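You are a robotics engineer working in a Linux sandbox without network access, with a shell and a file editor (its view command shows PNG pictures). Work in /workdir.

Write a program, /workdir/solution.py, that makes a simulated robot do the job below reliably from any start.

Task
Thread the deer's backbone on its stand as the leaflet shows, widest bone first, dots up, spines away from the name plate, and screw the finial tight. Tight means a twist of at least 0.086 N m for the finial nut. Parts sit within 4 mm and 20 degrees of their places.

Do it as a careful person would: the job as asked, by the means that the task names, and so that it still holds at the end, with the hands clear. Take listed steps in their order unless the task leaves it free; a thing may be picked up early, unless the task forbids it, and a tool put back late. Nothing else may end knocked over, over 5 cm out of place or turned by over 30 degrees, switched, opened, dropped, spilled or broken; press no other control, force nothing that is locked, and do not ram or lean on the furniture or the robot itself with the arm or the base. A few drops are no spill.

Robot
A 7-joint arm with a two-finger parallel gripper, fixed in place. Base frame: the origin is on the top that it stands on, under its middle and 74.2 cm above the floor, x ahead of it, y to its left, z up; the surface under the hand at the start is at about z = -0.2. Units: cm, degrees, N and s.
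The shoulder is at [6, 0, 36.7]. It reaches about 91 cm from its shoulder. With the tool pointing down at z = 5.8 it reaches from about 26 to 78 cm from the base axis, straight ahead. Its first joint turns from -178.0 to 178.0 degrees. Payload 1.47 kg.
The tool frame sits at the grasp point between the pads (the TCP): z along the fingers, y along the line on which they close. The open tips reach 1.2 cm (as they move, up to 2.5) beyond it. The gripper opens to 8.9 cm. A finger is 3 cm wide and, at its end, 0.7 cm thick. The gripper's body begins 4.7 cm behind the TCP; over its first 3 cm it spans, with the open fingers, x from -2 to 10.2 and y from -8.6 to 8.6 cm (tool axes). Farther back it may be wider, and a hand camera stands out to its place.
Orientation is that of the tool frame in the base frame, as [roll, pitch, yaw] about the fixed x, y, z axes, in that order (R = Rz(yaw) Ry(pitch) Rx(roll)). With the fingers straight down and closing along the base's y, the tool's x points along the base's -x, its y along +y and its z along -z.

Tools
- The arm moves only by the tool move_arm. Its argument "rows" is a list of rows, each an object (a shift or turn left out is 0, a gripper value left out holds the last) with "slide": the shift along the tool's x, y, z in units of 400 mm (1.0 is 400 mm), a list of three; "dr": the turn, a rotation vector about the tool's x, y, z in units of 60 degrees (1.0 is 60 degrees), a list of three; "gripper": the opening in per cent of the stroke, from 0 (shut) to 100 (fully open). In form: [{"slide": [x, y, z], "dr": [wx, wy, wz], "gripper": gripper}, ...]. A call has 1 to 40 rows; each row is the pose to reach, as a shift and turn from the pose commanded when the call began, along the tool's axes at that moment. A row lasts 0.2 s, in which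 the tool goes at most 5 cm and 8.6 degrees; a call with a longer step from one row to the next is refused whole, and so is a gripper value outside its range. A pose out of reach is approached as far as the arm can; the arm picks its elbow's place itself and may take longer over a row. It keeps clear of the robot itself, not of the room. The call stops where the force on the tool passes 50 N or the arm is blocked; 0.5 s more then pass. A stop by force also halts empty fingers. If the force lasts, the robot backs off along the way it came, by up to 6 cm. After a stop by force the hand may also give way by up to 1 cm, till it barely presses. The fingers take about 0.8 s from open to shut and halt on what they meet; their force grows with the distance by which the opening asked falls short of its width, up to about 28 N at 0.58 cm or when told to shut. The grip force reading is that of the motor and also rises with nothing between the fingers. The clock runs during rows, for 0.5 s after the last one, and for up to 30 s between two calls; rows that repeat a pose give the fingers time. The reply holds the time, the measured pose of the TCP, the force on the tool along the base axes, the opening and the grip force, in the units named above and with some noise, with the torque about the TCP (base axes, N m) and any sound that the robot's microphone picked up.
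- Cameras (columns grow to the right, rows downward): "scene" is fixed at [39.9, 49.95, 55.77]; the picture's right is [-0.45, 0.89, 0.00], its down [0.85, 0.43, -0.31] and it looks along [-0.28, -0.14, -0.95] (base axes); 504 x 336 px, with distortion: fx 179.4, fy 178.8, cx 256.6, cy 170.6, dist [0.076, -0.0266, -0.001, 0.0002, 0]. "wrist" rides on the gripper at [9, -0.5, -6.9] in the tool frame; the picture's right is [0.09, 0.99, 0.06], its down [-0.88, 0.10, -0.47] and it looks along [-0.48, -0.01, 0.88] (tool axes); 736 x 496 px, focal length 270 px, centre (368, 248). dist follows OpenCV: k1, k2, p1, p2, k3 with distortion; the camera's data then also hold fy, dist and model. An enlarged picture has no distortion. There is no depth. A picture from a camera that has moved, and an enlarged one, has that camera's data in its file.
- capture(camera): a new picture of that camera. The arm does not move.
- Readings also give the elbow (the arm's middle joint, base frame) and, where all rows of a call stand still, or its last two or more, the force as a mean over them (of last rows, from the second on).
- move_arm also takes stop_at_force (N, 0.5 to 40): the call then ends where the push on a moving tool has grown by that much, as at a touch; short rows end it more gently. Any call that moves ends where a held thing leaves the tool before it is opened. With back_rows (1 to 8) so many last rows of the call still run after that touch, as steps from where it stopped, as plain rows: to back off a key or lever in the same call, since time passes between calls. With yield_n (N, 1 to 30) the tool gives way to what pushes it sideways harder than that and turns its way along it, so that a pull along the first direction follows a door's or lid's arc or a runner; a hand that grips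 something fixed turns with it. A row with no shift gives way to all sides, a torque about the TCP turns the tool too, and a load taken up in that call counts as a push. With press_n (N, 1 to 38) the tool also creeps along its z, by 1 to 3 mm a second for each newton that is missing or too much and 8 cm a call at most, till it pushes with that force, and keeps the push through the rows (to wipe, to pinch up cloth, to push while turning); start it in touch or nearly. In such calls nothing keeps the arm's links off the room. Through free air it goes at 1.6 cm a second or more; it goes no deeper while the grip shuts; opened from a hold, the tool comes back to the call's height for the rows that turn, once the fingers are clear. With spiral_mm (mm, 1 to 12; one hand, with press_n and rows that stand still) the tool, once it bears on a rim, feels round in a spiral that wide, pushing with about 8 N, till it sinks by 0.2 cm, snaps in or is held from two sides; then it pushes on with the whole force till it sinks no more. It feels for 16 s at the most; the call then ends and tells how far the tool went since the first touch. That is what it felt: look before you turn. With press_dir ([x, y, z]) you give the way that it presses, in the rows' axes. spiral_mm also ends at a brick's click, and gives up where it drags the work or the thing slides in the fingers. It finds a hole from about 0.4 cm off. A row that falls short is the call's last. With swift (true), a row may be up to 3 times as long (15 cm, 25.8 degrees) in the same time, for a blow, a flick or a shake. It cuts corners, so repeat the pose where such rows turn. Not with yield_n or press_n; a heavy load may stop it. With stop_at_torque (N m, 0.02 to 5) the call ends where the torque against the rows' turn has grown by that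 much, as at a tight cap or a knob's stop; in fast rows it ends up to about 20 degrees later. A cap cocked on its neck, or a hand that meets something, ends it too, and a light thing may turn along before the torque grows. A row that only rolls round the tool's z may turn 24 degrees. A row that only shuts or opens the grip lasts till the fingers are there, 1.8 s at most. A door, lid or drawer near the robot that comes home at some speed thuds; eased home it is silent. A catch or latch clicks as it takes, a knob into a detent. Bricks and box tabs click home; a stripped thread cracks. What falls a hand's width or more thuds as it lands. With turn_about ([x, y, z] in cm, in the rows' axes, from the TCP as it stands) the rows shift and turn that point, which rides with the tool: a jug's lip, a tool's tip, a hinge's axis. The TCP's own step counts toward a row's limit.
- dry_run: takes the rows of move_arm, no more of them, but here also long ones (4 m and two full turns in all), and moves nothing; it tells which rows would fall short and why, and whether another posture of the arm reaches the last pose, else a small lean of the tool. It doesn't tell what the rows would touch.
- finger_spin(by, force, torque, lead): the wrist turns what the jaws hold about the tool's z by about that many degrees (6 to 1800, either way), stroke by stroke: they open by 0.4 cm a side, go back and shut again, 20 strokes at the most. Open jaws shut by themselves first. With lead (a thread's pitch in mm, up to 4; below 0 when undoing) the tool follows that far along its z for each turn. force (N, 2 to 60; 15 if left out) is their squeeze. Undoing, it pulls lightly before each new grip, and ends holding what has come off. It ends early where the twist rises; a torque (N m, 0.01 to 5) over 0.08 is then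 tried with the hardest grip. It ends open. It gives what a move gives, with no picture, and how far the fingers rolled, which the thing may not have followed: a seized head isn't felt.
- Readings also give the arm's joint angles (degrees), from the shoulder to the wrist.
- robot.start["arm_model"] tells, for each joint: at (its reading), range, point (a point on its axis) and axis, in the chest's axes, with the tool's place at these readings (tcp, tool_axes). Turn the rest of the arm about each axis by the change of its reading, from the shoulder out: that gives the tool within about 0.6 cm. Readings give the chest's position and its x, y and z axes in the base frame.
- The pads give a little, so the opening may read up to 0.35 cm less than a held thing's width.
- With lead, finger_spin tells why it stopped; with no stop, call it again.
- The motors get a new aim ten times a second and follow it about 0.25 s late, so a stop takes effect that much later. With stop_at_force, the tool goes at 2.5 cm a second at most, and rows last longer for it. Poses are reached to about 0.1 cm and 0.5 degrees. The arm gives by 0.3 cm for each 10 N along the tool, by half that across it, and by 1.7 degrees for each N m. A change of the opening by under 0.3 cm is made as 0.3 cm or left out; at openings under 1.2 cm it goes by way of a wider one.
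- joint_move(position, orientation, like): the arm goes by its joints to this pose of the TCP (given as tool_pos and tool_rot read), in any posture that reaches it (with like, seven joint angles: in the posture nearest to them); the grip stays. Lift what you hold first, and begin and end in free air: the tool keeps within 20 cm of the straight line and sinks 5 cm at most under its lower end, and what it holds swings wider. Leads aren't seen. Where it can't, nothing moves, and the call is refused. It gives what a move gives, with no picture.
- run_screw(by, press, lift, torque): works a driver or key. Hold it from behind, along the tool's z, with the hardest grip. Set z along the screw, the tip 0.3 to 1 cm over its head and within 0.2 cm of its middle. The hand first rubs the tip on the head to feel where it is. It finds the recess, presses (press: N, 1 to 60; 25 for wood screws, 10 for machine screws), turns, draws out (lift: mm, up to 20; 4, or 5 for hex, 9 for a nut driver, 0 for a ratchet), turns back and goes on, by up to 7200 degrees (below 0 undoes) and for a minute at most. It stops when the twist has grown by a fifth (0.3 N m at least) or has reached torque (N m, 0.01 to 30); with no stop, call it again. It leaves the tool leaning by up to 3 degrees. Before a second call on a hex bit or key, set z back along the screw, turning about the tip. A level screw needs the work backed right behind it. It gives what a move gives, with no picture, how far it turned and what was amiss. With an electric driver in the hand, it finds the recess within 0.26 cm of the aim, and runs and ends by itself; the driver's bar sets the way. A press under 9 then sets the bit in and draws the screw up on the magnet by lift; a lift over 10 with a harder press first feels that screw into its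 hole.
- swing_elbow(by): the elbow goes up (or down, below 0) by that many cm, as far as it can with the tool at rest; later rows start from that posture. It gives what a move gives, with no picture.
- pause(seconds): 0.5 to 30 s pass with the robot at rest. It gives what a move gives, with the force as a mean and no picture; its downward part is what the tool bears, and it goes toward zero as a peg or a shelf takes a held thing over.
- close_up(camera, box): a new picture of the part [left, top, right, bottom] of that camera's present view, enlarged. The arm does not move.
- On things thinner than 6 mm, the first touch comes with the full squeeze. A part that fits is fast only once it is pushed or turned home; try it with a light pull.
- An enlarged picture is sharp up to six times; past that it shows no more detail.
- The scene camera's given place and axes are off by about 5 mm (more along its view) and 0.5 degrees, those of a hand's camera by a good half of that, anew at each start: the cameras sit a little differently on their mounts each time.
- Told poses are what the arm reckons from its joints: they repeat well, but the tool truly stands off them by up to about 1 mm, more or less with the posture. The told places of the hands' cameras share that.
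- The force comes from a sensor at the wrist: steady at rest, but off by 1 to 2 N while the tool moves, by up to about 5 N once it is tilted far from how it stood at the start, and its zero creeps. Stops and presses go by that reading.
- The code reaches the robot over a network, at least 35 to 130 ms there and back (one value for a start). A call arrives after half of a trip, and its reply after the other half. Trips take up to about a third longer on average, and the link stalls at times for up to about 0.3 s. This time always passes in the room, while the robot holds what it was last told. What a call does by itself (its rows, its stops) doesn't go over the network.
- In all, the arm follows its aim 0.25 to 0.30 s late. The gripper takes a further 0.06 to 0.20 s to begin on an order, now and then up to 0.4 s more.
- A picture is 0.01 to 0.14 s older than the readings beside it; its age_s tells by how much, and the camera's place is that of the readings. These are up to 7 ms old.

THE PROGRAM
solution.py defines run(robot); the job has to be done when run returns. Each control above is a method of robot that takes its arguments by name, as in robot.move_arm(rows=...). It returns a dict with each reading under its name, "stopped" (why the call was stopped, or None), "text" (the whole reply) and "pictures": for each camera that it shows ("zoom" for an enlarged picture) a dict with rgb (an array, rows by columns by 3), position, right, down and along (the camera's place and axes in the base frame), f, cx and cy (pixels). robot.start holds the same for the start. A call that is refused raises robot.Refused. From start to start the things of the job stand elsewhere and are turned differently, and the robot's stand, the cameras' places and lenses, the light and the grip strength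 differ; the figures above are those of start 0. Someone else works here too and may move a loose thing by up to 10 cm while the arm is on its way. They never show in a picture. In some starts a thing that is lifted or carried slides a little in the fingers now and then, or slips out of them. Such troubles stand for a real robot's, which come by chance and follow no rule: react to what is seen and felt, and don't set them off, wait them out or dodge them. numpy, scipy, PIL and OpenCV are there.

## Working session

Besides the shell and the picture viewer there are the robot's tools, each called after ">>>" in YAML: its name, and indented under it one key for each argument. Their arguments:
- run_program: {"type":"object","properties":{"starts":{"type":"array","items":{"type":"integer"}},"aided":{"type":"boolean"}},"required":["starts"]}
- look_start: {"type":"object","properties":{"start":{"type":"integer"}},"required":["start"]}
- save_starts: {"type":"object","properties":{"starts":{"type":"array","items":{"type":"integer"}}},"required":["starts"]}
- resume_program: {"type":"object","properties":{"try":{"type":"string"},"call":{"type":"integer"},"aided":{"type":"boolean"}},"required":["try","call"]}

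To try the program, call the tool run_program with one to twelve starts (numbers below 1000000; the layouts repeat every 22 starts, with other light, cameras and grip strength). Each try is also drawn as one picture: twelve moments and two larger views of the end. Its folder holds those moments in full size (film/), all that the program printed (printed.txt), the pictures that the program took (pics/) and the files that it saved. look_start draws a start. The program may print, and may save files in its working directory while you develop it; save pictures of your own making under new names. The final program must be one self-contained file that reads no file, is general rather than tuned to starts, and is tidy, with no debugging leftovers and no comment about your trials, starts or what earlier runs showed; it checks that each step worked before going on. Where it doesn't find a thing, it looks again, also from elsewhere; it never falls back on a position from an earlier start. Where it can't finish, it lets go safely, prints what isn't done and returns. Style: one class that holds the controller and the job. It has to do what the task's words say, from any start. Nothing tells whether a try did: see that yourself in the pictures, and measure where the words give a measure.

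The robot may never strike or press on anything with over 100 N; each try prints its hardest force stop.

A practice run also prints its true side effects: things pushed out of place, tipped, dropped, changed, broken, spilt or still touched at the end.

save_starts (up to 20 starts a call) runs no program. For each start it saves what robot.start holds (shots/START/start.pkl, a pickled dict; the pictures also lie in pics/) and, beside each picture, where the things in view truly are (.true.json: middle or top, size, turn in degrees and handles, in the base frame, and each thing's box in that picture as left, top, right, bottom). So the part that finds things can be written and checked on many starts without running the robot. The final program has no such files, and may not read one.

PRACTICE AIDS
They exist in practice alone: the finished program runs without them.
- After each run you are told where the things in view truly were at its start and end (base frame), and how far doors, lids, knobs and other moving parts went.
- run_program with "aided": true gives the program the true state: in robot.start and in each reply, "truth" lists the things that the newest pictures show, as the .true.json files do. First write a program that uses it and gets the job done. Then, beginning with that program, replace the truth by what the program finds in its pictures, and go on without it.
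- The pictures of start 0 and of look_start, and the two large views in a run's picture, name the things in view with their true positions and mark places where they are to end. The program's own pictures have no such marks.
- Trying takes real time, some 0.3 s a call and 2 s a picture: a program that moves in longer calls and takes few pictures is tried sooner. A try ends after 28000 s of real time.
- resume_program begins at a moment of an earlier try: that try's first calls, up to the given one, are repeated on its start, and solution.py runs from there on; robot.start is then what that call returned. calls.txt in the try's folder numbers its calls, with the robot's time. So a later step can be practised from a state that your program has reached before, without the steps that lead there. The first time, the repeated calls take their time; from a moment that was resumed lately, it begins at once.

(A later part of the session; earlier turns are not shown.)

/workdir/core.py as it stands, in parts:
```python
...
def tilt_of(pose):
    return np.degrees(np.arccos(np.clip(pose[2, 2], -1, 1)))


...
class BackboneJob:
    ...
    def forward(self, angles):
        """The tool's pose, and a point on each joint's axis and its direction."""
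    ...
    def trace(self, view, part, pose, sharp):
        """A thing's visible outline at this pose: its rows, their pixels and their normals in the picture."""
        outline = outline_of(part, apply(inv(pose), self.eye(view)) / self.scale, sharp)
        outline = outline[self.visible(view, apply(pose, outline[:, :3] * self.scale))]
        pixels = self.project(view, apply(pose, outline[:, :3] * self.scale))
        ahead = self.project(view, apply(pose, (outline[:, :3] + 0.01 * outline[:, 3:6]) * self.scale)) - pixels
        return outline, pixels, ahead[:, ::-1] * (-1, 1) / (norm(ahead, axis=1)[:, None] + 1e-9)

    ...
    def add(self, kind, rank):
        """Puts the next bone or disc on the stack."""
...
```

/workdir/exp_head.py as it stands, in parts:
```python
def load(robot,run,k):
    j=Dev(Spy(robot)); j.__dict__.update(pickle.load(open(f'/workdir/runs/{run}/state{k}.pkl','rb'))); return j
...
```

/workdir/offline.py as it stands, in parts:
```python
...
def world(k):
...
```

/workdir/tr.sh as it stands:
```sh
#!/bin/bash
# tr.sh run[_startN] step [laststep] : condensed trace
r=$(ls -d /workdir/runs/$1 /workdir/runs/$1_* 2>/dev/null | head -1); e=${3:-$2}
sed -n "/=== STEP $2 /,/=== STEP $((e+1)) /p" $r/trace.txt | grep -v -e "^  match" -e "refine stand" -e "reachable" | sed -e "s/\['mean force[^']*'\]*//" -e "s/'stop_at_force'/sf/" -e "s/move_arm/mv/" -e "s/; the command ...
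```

```bash
cd /workdir && sed -n '/=== STEP 13/,$p' runs/022_start4/trace.txt | head -30; grep -n "nut" runs/022_start4/trace.txt | head -20
```

```text
=== STEP 13 after call 435
> screw_finial
> fetch nut 0
< reachable [0] (0.0s)
< reachable [0] (0.0s)
< reachable [0] (0.0s)
< reachable [0] (0.0s)
< reachable [0] (0.0s)
< reachable [0] (0.0s)
< reachable [0] (0.0s)
< reachable [0] (0.0s)
< reachable [0] (0.0s)
< reachable [0] (0.0s)
< reachable [0] (0.0s)
< reachable [0] (0.0s)
< reachable [0] (0.0s)
< reachable [0] (0.0s)
< reachable [0] (0.0s)
2:spot pic 2 [('bone', [33.0, 24.0]), ('bone', [41.0, -22.0]), ('bone', [66.0, -27.0]), ('bone', [43.0, 15.0]), ('bone', [70.0, 3.0]), ('bone', [66.0, 8.0]), ('bone', [43.0, 28.0]), ('bone', [60.0, 13.0]), ('stand', [48.0, -5.0]), ('stand', [50.0, 26.0]), ('disc', [65.0, -3.0]), ('disc', [68.0, -6.0]), ('disc', [76.0, -14.0]), ('disc', [72.0, -10.0]), ('disc', [61.0, 1.0]), ('disc', [34.0, -48.0]), ('disc', [64.0, 12.0]), ('disc', [71.0, 6.0]), ('nut', [33.0, -6.0]), ('nut', [58.0, -0.0]), ('nut', [74.0, -16.0])] leaflet [57.  16.  -0.5] yaw -42.0 tilt 0.0
60:  match nut pic19 score 0.77 [32.81 -5.46 -0.5 ]
61:  refine nut pic[19] q0.94 [32.87 -5.56 -0.2 ] yaw 0.0 tilt 0.0 d [ 0.06 -0.09  0.3 ]
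62:< inspect nut0 [32.81 -5.45 -0.5 ] yaw 0.0 tilt 0.0 (0.7s)
63:  match nut pic20 score 0.39 [60.55  1.11 -0.5 ]
64:  refine nut pic[20] q0.34 [59.89  0.64  0.77] yaw 0.0 tilt 0.0 d [-0.66 -0.47  1.27]
66:  match nut pic21 score 0.49 [ 76.2  -13.79  -0.5 ]
67:  refine nut pic[21] q0.37 [ 73.99 -14.04   2.19] yaw 0.0 tilt 0.0 d [-2.2  -0.25  2.69]
71:spot pic 22 [('bone', [35.0, 38.0]), ('bone', [41.0, -20.0]), ('bone', [66.0, -26.0]), ('bone', [43.0, 16.0]), ('bone', [71.0, 5.0]), ('bone', [65.0, 10.0]), ('bone', [45.0, 47.0]), ('bone', [43.0, 29.0]), ('stand', [48.0, -4.0]), ('stand', [70.0, 10.0]), ('disc', [68.0, -6.0]), ('disc', [64.0, -2.0]), ('disc', [72.0, -9.0]), ('disc', [76.0, -13.0]), ('disc', [60.0, 2.0]), ('disc', [73.0, 9.0]), ('disc', [63.0, 14.0]), ('disc', [36.0, 36.0]), ('nut', [33.0, -4.0]), ('nut', [74.0, -14.0]), ('nut', [58.0, 1.0])] leaflet [55.  18.  -0.5] yaw -42.0 tilt 0.0
88:spot pic 28 [('bone', [44.0, -2.0]), ('bone', [18.0, 14.0]), ('bone', [41.0, -20.0]), ('bone', [33.0, 25.0]), ('bone', [43.0, 15.0]), ('bone', [35.0, 37.0]), ('bone', [43.0, 30.0]), ('bone', [66.0, 10.0]), ('stand', [48.0, -5.0]), ('stand', [48.0, 30.0]), ('disc', [61.0, 1.0]), ('disc', [20.0, -33.0]), ('disc', [64.0, 12.0]), ('disc', [26.0, -39.0]), ('disc', [69.0, 9.0]), ('disc', [64.0, -2.0]), ('disc', [45.0, -6.0]), ('disc', [52.0, -8.0]), ('nut', [33.0, -4.0]), ('nut', [60.0, 4.0]), ('nut', [58.0, 1.0])] leaflet [56.  17.  -0.5] yaw -42.0 tilt 0.0
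118:  match nut pic38 score 0.54 [60.77  1.43 -0.5 ]
119:  refine nut pic[38] q0.43 [62.03  0.75 -3.12] yaw 0.0 tilt 0.0 d [ 1.26 -0.68 -2.62]
121:  match nut pic39 score 0.53 [60.77  1.38 -0.5 ]
122:  refine nut pic[39] q0.41 [60.75  1.33 -0.44] yaw 0.0 tilt 0.0 d [-0.02 -0.04  0.06]
198:  match nut pic19 score 0.77 [32.4  -5.32 -0.24]
199:  refine nut pic[19] q0.86 [32.44 -5.31 -0.24] yaw 0.0 tilt 0.0 d [0.04 0.01 0.  ]
216:     nut 0 [32.44 -5.31 -0.24] yaw 0.0 tilt 0.0
855:spot pic 139 [('bone', [31.0, 41.0]), ('bone', [43.0, 29.0]), ('bone', [50.0, -13.0]), ('bone', [60.0, 14.0]), ('bone', [22.0, -36.0]), ('bone', [46.0, -2.0]), ('bone', [48.0, 24.0]), ('bone', [50.0, 38.0]), ('stand', [48.0, 28.0]), ('stand', [48.0, -5.0]), ('disc', [52.0, -14.0]), ('disc', [46.0, -10.0]), ('disc', [43.0, -0.0]), ('disc', [-3.0, 39.0]), ('disc', [24.0, -37.0]), ('disc', [55.0, 48.0]), ('disc', [50.0, 2.0]), ('disc', [44.0, -4.0]), ('nut', [33.0, -5.0]), ('nut', [58.0, 2.0]), ('nut', [3.0, 42.0])] leaflet [56.   17.   -0.24] yaw -42.0 tilt 0.0
969:  match nut pic152 score 0.41 [58.97  0.97 -0.24]
970:  refine nut pic[152] q0.41 [59.35  0.73 -0.71] yaw 0.0 tilt 0.0 d [ 0.38 -0.24 -0.47]
```

```bash
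cd /workdir && cat > /tmp/ref.py <<'E'
import re,glob,ast,numpy as np
np.set_printoptions(precision=0,suppress=True,linewidth=200)
seen=set()
for f in sorted(glob.glob('runs/02*/trace.txt')):
    last=None;lp=None;mv=False
    for l in open(f):
        m=re.search(r'joint_move\s+(\[.*?\]).* q \[(.*?)\]',l)
        if m: last=np.array(m.group(2).split(),float);lp=np.array(eval(m.group(1)));mv=False
        elif 'move_arm' in l:
            m=re.search(r'(\[[-\d., ]*\]) F',l); 
            if m and lp is not None and np.linalg.norm(np.array(eval(m.group(1)))-lp)>1: mv=True
        if 'REFUSED' in l:
            d=ast.literal_eval(l[l.index('{'):l.rindex('}')+1])
            k=(f,tuple(np.round(np.array(d['like'])/12)),tuple(np.round(last/12)) if last is not None else None)
            if k in seen: continue
            seen.add(k); print(f[5:16],'mv' if mv else '  ',lp,last,'->',np.array(d['position']),np.array(d['like']))
E
python3 /tmp/ref.py | awk 'NR<70'; cat offline.py; python3 -c "
import pickle; s=pickle.load(open('/workdir/shots/0/start.pkl','rb')); print(s['arm_model']); print(s['text'][:1500])"
```

```text
021_start0/    [28. 25. 26.] [ -23.  -32.   51.  148.   52.   74. -134.] -> [20. 16.  8.] [ -19.    0.   55.  171.   67.   28. -161.]
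021_start2/ mv [ 35. -12.   8.] [-11.  10.  -9. 159.  10.  11. 169.] -> [ 36. -13.  26.] [-42. -24.  19. 150.  10.  52. 169.]
021_start5/ mv [22.  1.  8.] [ 62.   6. -52. 167.   3.  35. 170.] -> [45. 32. 26.] [ 31.   3.   2. 130.  37.  38. -84.]
021_start5/ mv [22.  1.  8.] [ 62.   6. -52. 167.   3.  35. 170.] -> [39.  2. 26.] [ 13. -23. -10. 151.  -5.  52. 170.]
022_start11    [45.  2. 17.] [-33.  -2.  31. 151.  52.  26.  -9.] -> [23.  4.  8.] [ -39.   18.   76.  171.  105.  -18. -113.]
022_start11    [45.  2. 17.] [-31.  -2.  29. 151.  52.  26.  -8.] -> [23.  4.  8.] [ -39.   18.   76.  171.  105.  -18. -113.]
022_start11    [41. -1. 13.] [-29.   1.  28. 158.  53.  17. -10.] -> [23.  4.  8.] [ -39.   18.   76.  171.  105.  -18. -113.]
022_start11    [45.  2. 26.] [-33. -18.  28. 149.  44.  44.   1.] -> [23.  4.  8.] [ -39.   18.   76.  171.  105.  -18. -113.]
022_start11    [45.  2. 37.] [-41. -29.  28. 138.  40.  65.   8.] -> [23.  4.  8.] [ -39.   18.   76.  171.  105.  -18. -113.]
022_start11    [45.  2. 17.] [-30.  -2.  29. 151.  52.  26.  -9.] -> [23.  4.  8.] [ -39.   18.   76.  171.  105.  -18. -113.]
022_start11    [45.  2. 37.] [-41. -29.  28. 137.  40.  65.   8.] -> [23.  4.  8.] [ -39.   18.   76.  171.  105.  -18. -113.]
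022_start12    [ 20. -42.   8.] [-65.  29.  -3. 123. -13.  40. 148.] -> [  8. -23.  26.] [-86. -47.  -0. 166.   0.  61.  97.]
022_start12    [ 20. -42.  14.] [-64.  20.  -4. 123. -12.  48. 146.] -> [  8. -23.  26.] [-86. -47.  -0. 166.   0.  61.  97.]
022_start12 mv [ 22. -11.   8.] [ 39.   5. -69. 168.   8.  29. 171.] -> [ 33. -19.  37.] [-63. -15.  27. 122.   4.  90. 170.]
022_start6/    [31. 22. 26.] [ -25.   20.   78.  122.  157.  -56. -144.] -> [19. 11.  8.] [-11.  15.  72. 168. 114. -16. -84.]
022_start6/    [31. 22. 14.] [  -1.   28.   53.  129.  144.  -40. -132.] -> [43. 51. 23.] [  31.   26.   26.  115.   72.    8. -132.]
022_start6/    [31. 22. 26.] [ -21.   17.   72.  121.  161.  -55. -148.] -> [49. 50. 33.] [  21.   20.   36.  111.   80.    0. -140.]
022_start6/    [31. 22. 37.] [ -38.   17.   94.  109.  162.  -73. -149.] -> [53. 49. 41.] [  12.   20.   47.  105.   81.   -8. -140.]
022_start6/    [31. 22. 37.] [ -38.   17.   94.  109.  162.  -73. -149.] -> [52. 53. 50.] [  12.   18.   47.   98.   81.    1. -140.]
022_start6/    [31. 22. 37.] [ -38.   21.   96.  110.  158.  -74. -145.] -> [52. 54. 49.] [  12.   19.   48.   98.   79.    1. -138.]
022_start6/    [31. 22. 37.] [ -38.   21.   96.  110.  158.  -74. -145.] -> [52. 51. 40.] [  12.   22.   48.  105.   79.   -9. -138.]
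022_start6/    [31. 22. 37.] [ -38.   20.   96.  110.  159.  -74. -146.] -> [52. 54. 49.] [  12.   19.   48.   98.   80.    1. -138.]
022_start6/    [31. 22. 37.] [ -38.   20.   96.  110.  159.  -74. -146.] -> [52. 45. 38.] [   9.   16.   48.  113.   80.  -11. -142.]
022_start6/    [31. 22. 37.] [ -38.   23.   98.  110.  157.  -75. -143.] -> [51. 50. 46.] [   9.   14.   49.  107.   78.   -2. -140.]
022_start6/    [31. 22. 37.] [ -37.   26.   99.  110.  154.  -76. -140.] -> [51. 52. 38.] [  13.   25.   50.  105.   77.  -10. -135.]
022_start6/    [31. 22. 37.] [ -37.   26.   99.  110.  154.  -76. -140.] -> [50. 56. 47.] [  13.   22.   50.   98.   77.   -0. -135.]
022_start6/    [49. 35. 34.] [ -12.   28.   76.  108.  113.  -44. -135.] -> [50. 53. 37.] [  13.   26.   50.  106.   76.  -10. -134.]
022_start6/    [49. 35. 34.] [ -12.   28.   76.  108.  113.  -44. -135.] -> [44. 59. 36.] [  25.   26.   38.  104.   57.    6. -133.]
022_start6/    [31. 22. 37.] [ -36.   29.  101.  111.  151.  -77. -136.] -> [50. 53. 37.] [  13.   26.   50.  106.   75.  -11. -134.]
022_start6/    [31. 22. 37.] [ -36.   29.  101.  111.  151.  -77. -136.] -> [50. 57. 45.] [  13.   24.   50.   99.   75.   -1. -134.]
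022_start6/    [31. 22. 37.] [ -35.   32.  102.  111.  148.  -78. -134.] -> [49. 48. 34.] [  10.   22.   51.  114.   74.  -14. -136.]
022_start6/    [31. 22. 37.] [ -35.   32.  102.  111.  148.  -78. -134.] -> [49. 49. 35.] [  10.   21.   51.  113.   74.  -12. -136.]
022_start6/    [31. 22. 37.] [ -35.   32.  102.  111.  148.  -78. -134.] -> [49. 53. 42.] [  10.   18.   51.  107.   74.   -4. -136.]
022_start6/    [31. 22. 37.] [ -34.   34.  103.  111.  146.  -80. -131.] -> [48. 54. 35.] [  14.   29.   52.  106.   73.  -12. -131.]
022_start6/    [48. 37. 33.] [ -10.   32.   78.  108.  110.  -45. -131.] -> [48. 55. 36.] [  14.   28.   52.  105.   73.  -10. -131.]
022_start6/    [31. 22. 37.] [ -34.   34.  104.  112.  146.  -79. -131.] -> [48. 58. 43.] [  14.   26.   52.   99.   73.   -2. -131.]
022_start6/    [31. 22. 37.] [ -33.   35.  104.  112.  146.  -80. -130.] -> [48. 49. 33.] [  11.   23.   52.  114.   73.  -14. -134.]
022_start6/    [31. 22. 37.] [ -33.   35.  104.  112.  146.  -80. -130.] -> [48. 54. 41.] [  11.   20.   52.  108.   73.   -4. -134.]
022_start9/ mv [31. 29.  7.] [ 66.  19. -15. 146.  16.  17. 168.] -> [31. 29. 26.] [ 10. -15.  38. 141.  11.  51. 170.]
import pickle, numpy as np, importlib, core
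from core import *
np.set_printoptions(precision=1,suppress=True,linewidth=200)
L=pickle.load(open('layouts.pkl','rb'))
NAMES='red orange yellow green blue purple'.split()
class Fake:
    class Refused(Exception): pass
    def __init__(s,k): s.start=pickle.load(open(f'shots/{k}/start.pkl','rb'))
    def capture(s,camera): return s.start
def world(k):
    j=BackboneJob(Fake(k)); v=L[k]; v=list(v.values()) if isinstance(v,dict) else v
    st=[t for t in v if 'stand' in t['name']][0]; j.table=st['foot_top_z'][0]; j.scale=st['size'][2]/18
    j.stand=Record(kind='stand',rank=0,load=0,pose=frame((*st['centre'][:2],j.table),(0,0,st['yaw'])))
    for t in v:
        n=t['name']; c=np.array(t['centre'][:2])
        if 'leaflet' in n: j.leaf=t; j.leaflet=frame((*(c-toward(t['yaw']+90)*t['size'][1]/2),j.table),(0,0,t['yaw']))
        if 'board' in n: j.board=t
        if 'vertebra' in n:
            r=NAMES.index(n.split('-')[0]); p=Record(kind='bone',rank=r,pose=frame((*(c-toward(t['yaw']+90)*(1.4-.05*r)*j.scale),j.table),(0,0,t['yaw'])))
        elif 'felt' in n: p=Record(kind='disc',rank=0,pose=frame((*c,j.table+1.7*j.scale),(0,0,t['yaw'])))
        elif 'nut' in n: p=Record(kind='nut',rank=0,pose=frame((*c,j.table)))
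        else: continue
        if not any(apart(p.pose,q.pose)<2 for q in j.loose): j.loose.append(p)
    return j
if __name__=='__main__':
    for k in range(22):
        j=world(k); o=j.stand.pose[:2,3]-SHOULDER
        j.held=Record(kind='bone',rank=0,in_hand=inv(hand_frame((0,3.05*j.scale+1.5,2.8),-90)))
        qs=[j.posture(p) for p in (j.rod_view_pose(4.5),j.rod_view_pose(-4.5),j.threading_pose(18.5),j.threading_pose(4))]
        print(k,'r %.0f swivel %.0f'%(norm(o),(heading_of(-j.stand.pose[:2,1])-heading_of(o)+180)%360-180),*[None if q is None else (q[[1,2,6]].round().astype(int).tolist(),round(j.clearance(q,1,j.stand))) for q in qs])
    print(j.arm.limits)
{'at': [80.08, 1.81, 4.95, 127.0, -0.23, 51.21, -94.88], 'range': [[-175.0, 175.0], [-116.0, 118.0], [-175.0, 175.0], [-3.0, 181.0], [-175.0, 175.0], [-95.0, 178.0], [-175.0, 175.0]], 'point': [[6.0, 0.0, 0.0], [6.0, 0.0, 0.0], [6.16, 0.91, 29.29], [6.61, 6.14, 29.12], [9.31, 37.57, 13.7], [9.31, 37.57, 13.7], [9.95, 45.14, 4.0]], 'axis': [[0.0, 0.0, 1.0], [-0.9851, 0.1722, 0.0], [0.0054, 0.0311, 0.9995], [-0.9962, 0.0867, 0.0027], [0.0658, 0.7765, -0.6267], [-0.9965, 0.0842, -0.0004], [0.0003, -0.0002, -1.0]], 'slides': [False, False, False, False, False, False, False], 'tcp': [9.95, 45.14, -10.98], 'tool_axes': [[-1.0, -0.0009, -0.0003], [-0.0009, 1.0, -0.0002], [0.0003, -0.0002, -1.0]]}
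clock: 0.0
tool_pos: [9.94, 45.14, 25.71]
tool_rot: [180.0, 0.0, -179.9]
contact_force: [0.0, 0.0, 0.0]
torque: [0.0, 0.0, 0.0]
grip_width: 8.88
grip_force: 0.1
joint angles: [80.1, 1.8, 4.9, 127.0, -0.2, 51.2, -94.9]
elbow: [6.6, 6.09, 65.79]
chest position: [-0.01, -0.02, 36.69]
chest axes: [[1.0, 0.0004, 0.0], [-0.0004, 1.0, 0.0], [0.0, 0.0, 1.0]]
```

```bash
cd /workdir && cat > /tmp/ref.py <<'E'
import re,glob,ast,numpy as np
from offline import *
np.set_printoptions(precision=0,suppress=True,linewidth=220)
j=world(0)
def feats(a,b):
    Ts=[j.forward(q)[0] for q in np.linspace(a,b,21)]
    p=np.array([T[:3,3] for T in Ts]); line=np.linspace(p[0],p[-1],21)
    tilt=np.array([180-tilt_of(T) for T in Ts])
    return dict(bow=norm(p-line,axis=1).max(),sink=min(p[0,2],p[-1,2])-p[:,2].min(),t0=tilt[0],t1=tilt[-1],tmax=tilt.max())
rows=[];seen=set()
for f in sorted(glob.glob('runs/02*/trace.txt')):
    last=None;lp=None;mv=False;held=False
    for l in open(f):
        m=re.search(r'joint_move\s+(\[.*?\]).* q \[(.*?)\]',l)
        if m:
            q=np.array(m.group(2).split(),float)
            if last is not None and not mv: rows.append((True,held,f[5:16],last,q))
            last=q;lp=np.array(eval(m.group(1)));mv=False
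        elif 'move_arm' in l:
            m=re.search(r'(\[[-\d., ]*\]) F',l); 
            if m and lp is not None: mv=np.linalg.norm(np.array(eval(m.group(1)))-lp)>1.5
        m=re.search(r' w ([\d.]+) ([\d.]+)',l)
        if m: held=float(m.group(2))>10 and float(m.group(1))>.1
        if 'REFUSED' in l:
            d=ast.literal_eval(l[l.index('{'):l.rindex('}')+1])
            k=(f,tuple(np.round(np.array(d['like'])/25)))
            if k in seen: continue
            seen.add(k); rows.append((False,held,f[5:16]+('mv' if mv else ''),last,np.array(d['like'])))
F=[(r,feats(r[3],r[4])) for r in rows]
show=lambda r,x:print(r[0],r[1],r[2],r[3],r[4],{k:round(v) for k,v in x.items()})
for r,x in F:
    if not r[0]: show(r,x)
print(len(F))
for key in (lambda r,x:x['tmax']-max(x['t0'],x['t1']),lambda r,x:abs(x['t1']-x['t0']),lambda r,x:abs(r[4][6]),lambda r,x:r[4][3],lambda r,x:x['bow']):
    print()
    for r,x in sorted([e for e in F if e[0][0] and e[0][1]],key=lambda e:-key(*e))[:4]: show(r,x)
E
PYTHONPATH=. python3 /tmp/ref.py
```

```text
Traceback (most recent call last):
  File "/tmp/ref.py", line 2, in <module>
    from offline import *
  File "/workdir/offline.py", line 1, in <module>
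    import pickle, numpy as np, importlib, core
  File "/workdir/core.py", line 15, in <module>
    import cv2
ModuleNotFoundError: No module named 'cv2'
```

```bash
cd /workdir && echo $PYTHONPATH; PYTHONPATH=.:$PYTHONPATH python3 /tmp/ref.py
```

```text
False False 021_start0/ [ -23.  -32.   51.  148.   52.   74. -134.] [ -19.    0.   55.  171.   67.   28. -161.] {'bow': 3, 'sink': 0, 't0': 27, 't1': 26, 'tmax': 30}
False True 021_start2/ [-11.  10.  -9. 159.  10.  11. 169.] [-42. -24.  19. 150.  10.  52. 169.] {'bow': 2, 'sink': 0, 't0': 0, 't1': 0, 'tmax': 5}
False True 021_start5/ [ 62.   6. -52. 167.   3.  35. 170.] [ 31.   3.   2. 130.  37.  38. -84.] {'bow': 5, 'sink': 0, 't0': 26, 't1': 26, 'tmax': 26}
False True 021_start5/ [ 62.   6. -52. 167.   3.  35. 170.] [ 13. -23. -10. 151.  -5.  52. 170.] {'bow': 4, 'sink': 0, 't0': 26, 't1': 0, 'tmax': 26}
False False 022_start11 [-33.  -2.  31. 151.  52.  26.  -9.] [ -39.   18.   76.  171.  105.  -18. -113.] {'bow': 5, 'sink': 0, 't0': 24, 't1': 0, 'tmax': 24}
False False 022_start12 [-65.  29.  -3. 123. -13.  40. 148.] [-86. -47.  -0. 166.   0.  61.  97.] {'bow': 6, 'sink': 0, 't0': 15, 't1': 0, 'tmax': 15}
False True 022_start12 [ 39.   5. -69. 168.   8.  29. 171.] [-63. -15.  27. 122.   4.  90. 170.] {'bow': 6, 'sink': 0, 't0': 19, 't1': 18, 'tmax': 21}
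False False 022_start6/ [ -25.   20.   78.  122.  157.  -56. -144.] [-11.  15.  72. 168. 114. -16. -84.] {'bow': 3, 'sink': 0, 't0': 1, 't1': 0, 'tmax': 8}
False True 022_start6/ [  -1.   28.   53.  129.  144.  -40. -132.] [  31.   26.   26.  115.   72.    8. -132.] {'bow': 8, 'sink': 0, 't0': 1, 't1': 44, 'tmax': 44}
False True 022_start6/ [ -21.   17.   72.  121.  161.  -55. -148.] [  21.   20.   36.  111.   80.    0. -140.] {'bow': 9, 'sink': 1, 't0': 1, 't1': 54, 'tmax': 54}
False True 022_start6/ [ -38.   17.   94.  109.  162.  -73. -149.] [  12.   20.   47.  105.   81.   -8. -140.] {'bow': 10, 'sink': 2, 't0': 0, 't1': 61, 'tmax': 61}
False True 022_start6/ [ -38.   20.   96.  110.  159.  -74. -146.] [   9.   16.   48.  113.   80.  -11. -142.] {'bow': 9, 'sink': 3, 't0': 1, 't1': 57, 'tmax': 57}
False True 022_start6/ [ -38.   23.   98.  110.  157.  -75. -143.] [  12.   23.   49.  105.   78.   -9. -137.] {'bow': 10, 'sink': 3, 't0': 1, 't1': 60, 'tmax': 60}
False True 022_start6/ [ -37.   26.   99.  110.  154.  -76. -140.] [  13.   25.   50.  105.   77.  -10. -135.] {'bow': 9, 'sink': 3, 't0': 1, 't1': 59, 'tmax': 59}
False True 022_start6/ [ -12.   28.   76.  108.  113.  -44. -135.] [  25.   26.   38.  104.   57.    6. -133.] {'bow': 6, 'sink': 0, 't0': 38, 't1': 55, 'tmax': 58}
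False True 022_start6/ [ -36.   29.  101.  111.  151.  -77. -136.] [  10.   21.   50.  114.   75.  -13. -137.] {'bow': 8, 'sink': 2, 't0': 0, 't1': 54, 'tmax': 54}
False True 022_start6/ [ -35.   32.  102.  111.  148.  -78. -134.] [  10.   21.   51.  113.   74.  -12. -136.] {'bow': 8, 'sink': 3, 't0': 0, 't1': 55, 'tmax': 55}
False True 022_start9/ [ 66.  19. -15. 146.  16.  17. 168.] [ 10. -15.  38. 141.  11.  51. 170.] {'bow': 3, 'sink': 0, 't0': 1, 't1': 0, 'tmax': 8}
948

True True 022_start11 [ 24.  -3. -53. 173. -68.  22. 156.] [-48.  32.   2. 119. -31.  38. 130.] {'bow': 5, 'sink': 0, 't0': 18, 't1': 18, 'tmax': 29}
True True 022_start12 [ 44. -16.  -1. 129. -20.  63.  82.] [ 40.  21.  -3. 140. -54.  19. 118.] {'bow': 5, 'sink': 0, 't0': 18, 't1': 18, 'tmax': 25}
True True 021_start2/ [ -3.  72.   0.  51.   5.  40. -14.] [ -1.  27.   2. 131.  54.  13. -91.] {'bow': 5, 'sink': 0, 't0': 17, 't1': 18, 'tmax': 21}
True True 022_start12 [-91.  18.  -7. 146.   8.  16. 167.] [-110.  -11.   10.  140.    3.   51.  170.] {'bow': 2, 'sink': 0, 't0': 0, 't1': 0, 'tmax': 3}

True True 022_start6/ [ -12.   28.   76.  108.  113.  -44. -135.] [ -36.   29.  101.  111.  151.  -77. -136.] {'bow': 2, 'sink': 0, 't0': 38, 't1': 0, 'tmax': 38}
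True True 022_start6/ [ -36.   28.  100.  111.  152.  -77. -137.] [ -12.   28.   76.  108.  113.  -44. -135.] {'bow': 2, 'sink': 0, 't0': 1, 't1': 38, 'tmax': 38}
True True 022_start6/ [ -34.   34.  103.  111.  146.  -80. -131.] [ -10.   32.   78.  108.  110.  -45. -131.] {'bow': 2, 'sink': 0, 't0': 1, 't1': 38, 'tmax': 38}
True True 022_start6/ [ -10.   32.   78.  108.  110.  -45. -131.] [ -34.   35.  104.  112.  146.  -80. -130.] {'bow': 2, 'sink': 0, 't0': 38, 't1': 1, 'tmax': 38}

True True 022_start12 [-91.  18.  -7. 146.   8.  16. 167.] [-110.  -11.   10.  140.    3.   51.  170.] {'bow': 2, 'sink': 0, 't0': 0, 't1': 0, 'tmax': 3}
True True 021_start2/ [ -25.   10.    0.  159.    0.   10. -170.] [ -22.  -22.   -2.  150.   -1.   52. -169.] {'bow': 2, 'sink': 0, 't0': 1, 't1': 0, 'tmax': 1}
True True 021_start3/ [ -70.   10.    3.  163.   -3.    8. -170.] [ -60.  -22.   -6.  150.   -3.   52. -169.] {'bow': 2, 'sink': 0, 't0': 1, 't1': 0, 'tmax': 1}
True True 021_start4/ [ 14. -13.   3. 142.   1.  51. -73.] [  1.   3.   1. 127.   0.  50. 166.] {'bow': 1, 'sink': 0, 't0': 0, 't1': 0, 'tmax': 0}

True True 022_start12 [-110.  -11.   10.  140.    3.   51.  170.] [-48. -34.   1. 163.   0.  51. 135.] {'bow': 4, 'sink': 0, 't0': 0, 't1': 1, 'tmax': 1}
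True True 022_start12 [ -77.   27.    1.  129.   -1.   24. -160.] [-49. -34.   1. 163.   1.  52. 135.] {'bow': 5, 'sink': 0, 't0': 0, 't1': 1, 'tmax': 1}
True True 022_start12 [-47. -29.   0. 137.   0.  72. 135.] [-48. -35.   0. 163.   0.  51. 135.] {'bow': 1, 'sink': 0, 't0': 0, 't1': 1, 'tmax': 1}
True True 022_start12 [   4.    4.    3.  171.   -4.    5. -168.] [-48. -35.   1. 163.   1.  52. 135.] {'bow': 5, 'sink': 0, 't0': 0, 't1': 0, 'tmax': 1}

True True 022_start12 [ 28.  -1.   3. 111.   0.  70. -99.] [-47. -29.   0. 137.   0.  72. 135.] {'bow': 10, 'sink': 0, 't0': 0, 't1': 0, 'tmax': 0}
True True 022_start12 [ 33. -11.   1. 122.   0.  70.  63.] [-48. -35.   0. 163.   0.  52. 135.] {'bow': 10, 'sink': 0, 't0': 1, 't1': 0, 'tmax': 1}
True True 022_start7/ [-30.  45.   0.  96.   0.  39. 135.] [  5. -34.   2. 163.   1.  51. 127.] {'bow': 9, 'sink': 0, 't0': 0, 't1': 0, 'tmax': 0}
True True 021_start3/ [-110.   11.   85.  168.  -19.   39. -166.] [ -89.   16.   -1.  109.   24.   71. -131.] {'bow': 9, 'sink': 0, 't0': 26, 't1': 26, 'tmax': 26}
```

```bash
cd /workdir && sed -n '845,1010p' runs/022_start4/trace.txt | grep -v "^  match" | cut -c1-150 | grep -v -e "refine bone.* q0.[0-4]" -e "refine disc.* q0.[0-4]"; cat t1.py
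```

```text
< inspect None (1.3s)
< pick False (5.7s)
   #390 t516.3 move_arm 2  [30.48, 38.83, 7.6] F [-0.2, 0.3, 0.3] Tz -0.01 w 8.88 0.0  ['mean force: [-0.12, 0.38, 0.29]']
> survey  [30.48 38.83]
   #391 t518.3 joint_move   [29.32, 23.3, 34.99] F [0.0, 0.3, 0.0] Tz -0.04 w 8.88 0.0 q [ 56 -32   1 145 -21  66  90]  
spot pic 139 [('bone', [31.0, 41.0]), ('bone', [43.0, 29.0]), ('bone', [50.0, -13.0]), ('bone', [60.0, 14.0]), ('bone', [22.0, -36.0]), ('bone', [46.0
  refine bone pic[140] q0.92 [31.3  41.59 -0.37] yaw 59.3 tilt 0.0 d [-0.02  0.09 -0.14]
< inspect bone5 [31.31 41.52 -0.24] yaw 59.3 tilt 0.0 (1.3s)
< inspect None (1.4s)
< inspect None (1.8s)
< inspect None (1.8s)
< inspect None (1.7s)
< inspect None (1.7s)
< inspect None (1.4s)
  refine disc pic[147] q0.50 [ 49.17 -11.38  -1.64] yaw 107.4 tilt 62.6 d [ 0.82 -2.06 -2.92]
< inspect None (1.3s)
< inspect None (1.2s)
< inspect None (1.4s)
< inspect None (1.3s)
< inspect None (1.3s)
  refine nut pic[152] q0.41 [59.35  0.73 -0.71] yaw 0.0 tilt 0.0 d [ 0.38 -0.24 -0.47]
  refine nut pic[152] q0.37 [59.45  0.67 -0.6 ] yaw 0.0 tilt 7.7 d [ 0.47 -0.3  -0.36]
  refine nut pic[152] q0.63 [58.78  1.42  1.68] yaw -41.3 tilt 94.7 d [-0.4   0.38  0.76]
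  refine nut pic[152] q0.44 [58.65  0.29  0.6 ] yaw -169.9 tilt 41.8 d [-0.11 -0.08  0.45]
  refine nut pic[152] q0.44 [58.47  2.12  2.61] yaw -22.7 tilt 111.9 d [-0.35  0.51  1.08]
< inspect nut0 [59.12  1.16  1.07] yaw -41.3 tilt 94.7 (1.3s)
  refine nut pic[153] q0.14 [ 0.86 43.09 -1.34] yaw 0.0 tilt 0.0 d [-0.78  0.61 -1.1 ]
  refine nut pic[153] q0.16 [ 0.61 43.05 -1.55] yaw -0.3 tilt 6.8 d [-1.03  0.57 -1.31]
  refine nut pic[153] q0.15 [ 1.77 42.58 -0.73] yaw -118.5 tilt 101.5 d [-1.35  0.97 -1.65]
  refine nut pic[153] q0.55 [ 3.71 43.82  0.5 ] yaw -134.2 tilt 47.4 d [ 0.53 -0.33  0.35]
  refine nut pic[153] q0.56 [ 1.26 42.75  1.25] yaw 46.0 tilt 132.0 d [-0.35  0.18 -0.28]
< inspect None (1.2s)
< survey True (23.1s)
< reachable [1] (0.0s)
> pick bone5 [31.31 41.52 -0.24] yaw 59.3 tilt 0.0 [1]
   #407 t528.9 move_arm 2  [29.31, 23.35, 34.98] F [0.0, 0.5, -0.1] Tz -0.04 w 2.16 0.2  ['mean force: [-0.06, 0.48, -0.08]']
   #408 t531.0 joint_move   [27.5, 43.82, 7.55] F [-0.3, 0.4, 0.2] Tz -0.01 w 2.16 0.1 q [ 64  30   0 124   0  26  94]  
   #409 t532.0 pause  {'seconds': 0.5} [27.5, 43.81, 7.59] F [-0.2, 0.4, 0.2] Tz -0.01 w 2.16 0.1  ['mean force: [-0.21, 0.37, 0.16]']
  refine bone pic[154] q0.95 [31.63 41.93 -0.26] yaw 59.4 tilt 0.0 d [-0.06 -0.04 -0.02]
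< inspect bone5 [31.64 41.93 -0.24] yaw 59.4 tilt 0.0 (0.9s)
> lift bone5 [31.64 41.93 -0.24] yaw 59.4 tilt 0.0 
   #411 t533.5 move_arm 3  [27.8, 44.18, 5.03] F [-0.1, 0.3, 0.2] Tz -0.01 w 2.16 0.0  
   #412 t535.8 move_arm 8 {'stop_at_force': 5} [27.79, 44.21, 2.58] F [-0.1, 0.4, 0.3] Tz -0.01 w 2.16 0.1  
   #413 t537.2 move_arm 2  [27.79, 44.2, 2.57] F [-0.2, 0.3, 0.3] Tz -0.02 w 0.41 24.3  ['mean force: [-0.13, 0.34, 0.3]']
   #414 t539.2 move_arm 7  [27.77, 44.2, 3.95] F [-0.3, 0.4, -0.1] Tz -0.01 w 0.41 23.6  
   #415 t540.8 move_arm 5  [27.78, 44.2, 7.54] F [-0.2, 0.4, -0.2] Tz -0.01 w 0.41 23.8  
< lift True (6.7s)
< pick True (10.5s)
< fetch None (41.0s)
> line_up
from offline import *
import time
for k in range(22):
    j=world(k); out=[]; t=time.time()
    for p in sorted(j.loose,key=lambda p:p.rank+(p.kind=='nut')*9+(p.kind=='bone')*.1):
        p.on_peg=p.kind=='disc'; j.stand.load={'bone':p.rank*2.4,'disc':11.5,'nut':13.9}[p.kind]
        j.loose=[q for q in j.loose if q is not p or p.kind=='disc']
        fit={"bone": j.grips_on(p, (0,))[:1], "nut": j.grips_on(p, (0,)), "disc": j.grips_on(p, (0,))}[p.kind]
        w=j.reachable(p,product([p.pose],fit))
        if w and w[0].cost<3: continue
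        c=w and round(w[0].cost,1)
        g=j.grips_on(p,LEANS)[1:]; w=j.reachable(p,product([p.pose],g))
        out.append(f"{p.kind}{p.rank} r{norm(p.pose[:2,3]-SHOULDER):.0f} [{c or ''}] "+(f"L{180-tilt_of(w[0].grip.place):.0f} h{heading_of(w[0].grip.place[:2,0]):.0f} w{w[0].grip.width/j.scale:.1f} c{w[0].cost:.1f} g{j.clearance(j.posture(p.pose@w[0].grip.place),w[0].grip.opening,p):.1f}" if w else 'NONE'))
    print(k,'%.0fs'%(time.time()-t),' | '.join(out))
```

```bash
cd /workdir && for s in 0 1 2 3 5; do echo "# $s"; W=260 ./tr.sh 021_start$s 13 | grep -e finger_spin -e "refine nut" -e "sf: 3" -e "^held" | tail -8; grep adjust runs/021_start$s/trace.txt; done; cat exp_head.py; cat exp.py
```

```text
# 0
  refine nut pic[167] q0.86 [38.67 30.21 21.94] yaw 0.6 d [-0.02 -0.01  0.06]
held True ([0.032, -0.001, 2.831], 'axis', array([0.35, 0.11]))
  refine nut pic[168] q0.92 [34.93 35.81 17.77] yaw 1.0 d [ 0.  0. -0.]
held True ([0.031, 0.001, 2.831], 'axis', array([0.41, 0.3 ]))
   #451 t586.6 mv 27 {sf: 3} [34.97, 35.74, 19.5] F [0.2, 1.5, -1.5] Tz 0.02 w 2.4 28.2 STOP stopped in row 20: the force on the tool changed by as much as was asked
   #452 t648.7 finger_spin  {'by': 1800, 'force': 15, 'torque': 0.15, 'lead': 0.7} [34.89, 35.71, 19.27] F [-0.1, -0.4, 0.2] Tz 0.03 w 3.6 0.0  , 'fingers rolled: 1180.0', 'strokes: 7']
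   #453 t725.4 finger_spin  {'by': 1800, 'force': 15, 'torque': 0.15, 'lead': 0.7} [34.9, 35.7, 19.1] F [0.2, -0.4, 0.5] Tz 0.03 w 3.52 0.2 STOP the twist at the wrist rose to the torque asked for , 'fingers rolled: 1006.0', 'strokes: 8', 'stopped: the twist a
  refine nut pic[169] q0.89 [34.92 35.77 16.32] yaw -104.2 d [-0.03  0.03  0.26]
adjust True 5 mount [0.29 0.   0.21] [ 0.09 -0.14  0.16] scale 0.9667 table -0.233
# 1
  refine nut pic[189] q0.83 [ 52.16 -12.66  21.51] yaw -59.5 tilt 0.7 d [-0.14 -0.11  0.13]
held True ([0.146, 0.028, 2.714], 'axis', array([-0.17, -0.13]))
  refine nut pic[190] q0.95 [ 45.55 -12.94  17.12] yaw -59.5 tilt 0.4 d [ 0.05  0.04 -0.05]
held True ([0.077, 0.022, 2.759], 'axis', array([0.49, 0.03]))
   #521 t665.4 mv 27 {sf: 3} [45.53, -12.98, 18.79] F [0.5, -1.0, -0.4] Tz 0.01 w 2.37 28.3 STOP stopped in row 21: the force on the tool changed by as much as was asked
   #522 t734.2 finger_spin  {'by': 1800, 'force': 15, 'torque': 0.15, 'lead': 0.7} [45.47, -13.07, 18.53] F [-0.2, 0.5, 0.7] Tz -0.01 w 3.6 0.1  , 'fingers rolled: 1120.0', 'strokes: 7']
   #523 t819.9 finger_spin  {'by': 1800, 'force': 15, 'torque': 0.15, 'lead': 0.7} [45.46, -13.05, 18.06] F [0.3, 0.6, 0.8] Tz 0.0 w 3.49 0.1 STOP the twist at the wrist rose to the torque asked for , 'fingers rolled: 1030.0', 'strokes: 9', 'stopped: the twist
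  refine nut pic[191] q0.88 [ 45.41 -13.07  15.69] yaw -44.6 d [-0.09 -0.01  0.27]
adjust True 7 mount [-0.18 -0.22 -0.06] [-0.14  0.09 -0.17] scale 0.9638 table -0.778
# 2
  refine nut pic[177] q0.89 [ 50.2  -31.16  22.4 ] yaw 50.7 tilt 0.3 d [-0.08  0.05  0.09]
held True ([0.038, -0.076, 2.796], 'axis', array([ 0.44, -0.1 ]))
  refine nut pic[178] q0.91 [ 51.12 -24.44  18.28] yaw 50.6 tilt 0.5 d [ 0.01 -0.02 -0.02]
held True ([0.017, -0.074, 2.812], 'axis', array([ 0.65, -0.24]))
   #488 t622.8 mv 27 {sf: 3} [51.11, -24.49, 19.98] F [0.4, -0.1, 0.1] Tz 0.0 w 2.45 24.3 STOP stopped in row 20: the force on the tool changed by as much as was asked
   #489 t687.0 finger_spin  {'by': 1800, 'force': 15, 'torque': 0.15, 'lead': 0.7} [51.09, -24.48, 19.73] F [0.4, 0.2, 0.1] Tz 0.01 w 3.67 0.1  , 'fingers rolled: 1210.0', 'strokes: 7']
   #490 t766.3 finger_spin  {'by': 1800, 'force': 15, 'torque': 0.15, 'lead': 0.7} [51.09, -24.48, 19.58] F [0.6, 0.5, 0.4] Tz 0.01 w 3.57 0.0 STOP the twist at the wrist rose to the torque asked for , 'fingers rolled: 1083.0', 'strokes: 8', 'stopped: the twis
  refine nut pic[179] q0.94 [ 51.08 -24.42  16.77] yaw -144.9 d [-0.01  0.06  0.27]
adjust True 6 mount [-0.09 -0.15  0.04] [0.04 0.07 0.14] scale 0.9904 table -0.163
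# 3
held True ([0.067, -0.049, 2.83], 'axis', array([ 0.44, -0.41]))
  refine nut pic[135] q0.90 [ 26.25 -37.73  17.52] yaw 22.6 d [ 0.02  0.02 -0.01]
held True ([0.04, -0.049, 2.844], 'axis', array([ 0.86, -0.28]))
   #407 t545.6 mv 27 {sf: 3} [26.28, -37.74, 19.13] F [-0.7, -1.0, -0.4] Tz -0.01 w 2.44 25.1 STOP stopped in row 23: the force on the tool changed by as much as was asked
   #408 t607.0 finger_spin  {'by': 1800, 'force': 15, 'torque': 0.15, 'lead': 0.7} [26.24, -37.79, 18.78] F [0.3, -0.1, 0.5] Tz -0.01 w 3.72 0.0  , 'fingers rolled: 970.0', 'strokes: 6']
   #409 t668.0 finger_spin  {'by': 1800, 'force': 15, 'torque': 0.15, 'lead': 0.7} [26.18, -37.77, 18.59] F [0.1, -0.3, 0.1] Tz -0.01 w 3.67 0.0  , 'fingers rolled: 910.0', 'strokes: 6']
   #410 t701.9 finger_spin  {'by': 1800, 'force': 15, 'torque': 0.15, 'lead': 0.7} [26.21, -37.81, 18.55] F [0.6, -0.1, -0.2] Tz 0.0 w 3.63 0.1 STOP the twist at the wrist rose to the torque asked for , 'fingers rolled: 216.0', 'strokes: 4', 'stopped: the twis
  refine nut pic[136] q0.89 [ 26.17 -37.78  15.94] yaw -52.2 d [-0.02  0.05  0.19]
adjust True 6 mount [-0.11 -0.01  0.58] [-0.2   0.12  0.42] scale 0.9722 table -0.699
# 5
held True ([0.029, 0.027, 2.728], 'axis', array([ 0.68, -0.33]))
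  refine nut pic[145] q0.91 [46.09  0.01 17.29] yaw -38.5 d [ 0.   -0.   -0.01]
held True ([0.028, 0.023, 2.734], 'axis', array([ 0.55, -0.1 ]))
   #423 t553.9 mv 26 {sf: 3} [46.15, 0.19, 18.98] F [0.3, 1.0, -1.6] Tz 0.02 w 2.35 28.1 STOP stopped in row 18: the force on the tool changed by as much as was asked
   #424 t623.2 finger_spin  {'by': 1800, 'force': 15, 'torque': 0.15, 'lead': 0.7} [46.13, 0.15, 18.76] F [0.1, -0.1, 0.1] Tz 0.01 w 3.47 0.0  , 'fingers rolled: 1100.0', 'strokes: 7']
   #425 t693.4 finger_spin  {'by': 1800, 'force': 15, 'torque': 0.15, 'lead': 0.7} [46.12, 0.16, 18.58] F [0.1, -0.3, -0.2] Tz 0.0 w 3.47 0.0  , 'fingers rolled: 1080.0', 'strokes: 7']
   #426 t745.5 finger_spin  {'by': 1800, 'force': 15, 'torque': 0.15, 'lead': 0.7} [46.17, 0.17, 18.47] F [0.2, -0.6, -0.4] Tz 0.0 w 3.47 0.0 STOP the twist at the wrist rose to the torque asked for , 'fingers rolled: 398.0', 'strokes: 6', 'stopped: the twist 
  refine nut pic[146] q0.83 [46.11  0.18 15.82] yaw -38.5 d [-0.04  0.02  0.24]
adjust True 5 mount [-0.46  0.2   0.6 ] [ 0.01  0.44 -0.35] scale 0.9603 table -0.625
def load(robot,run,k):
    j=Dev(Spy(robot)); j.__dict__.update(pickle.load(open(f'/workdir/runs/{run}/state{k}.pkl','rb'))); return j
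NP=[0]
def snap(j,tag,point,r=2.6):
    v=j.close_view(point,r); im=np.uint8(255*(v.image[...,::-1]/255.)**0.55).copy(); cv2.putText(im,tag,(10,70),0,1,(0,255,255),2); cv2.imwrite(f'e{NP[0]:02d}.jpg',im); NP[0]+=1
def run(robot):
    j=load(robot,'014_start18',3)
    j.fetch('disc',0); j.line_up()
    for h in (18.3,17.3,16.7,16.3,15.9,15.3,14.5,13.5,12.5):
        ok=j.glide(j.threading_pose(h),0.12 if h>15.5 else 0.4,stop_at_force=4)
        print(h,ok,j.force,j.opening)
        snap(j,f'{h}',apply(j.tool,(0,0,1.8)),2.4)
```

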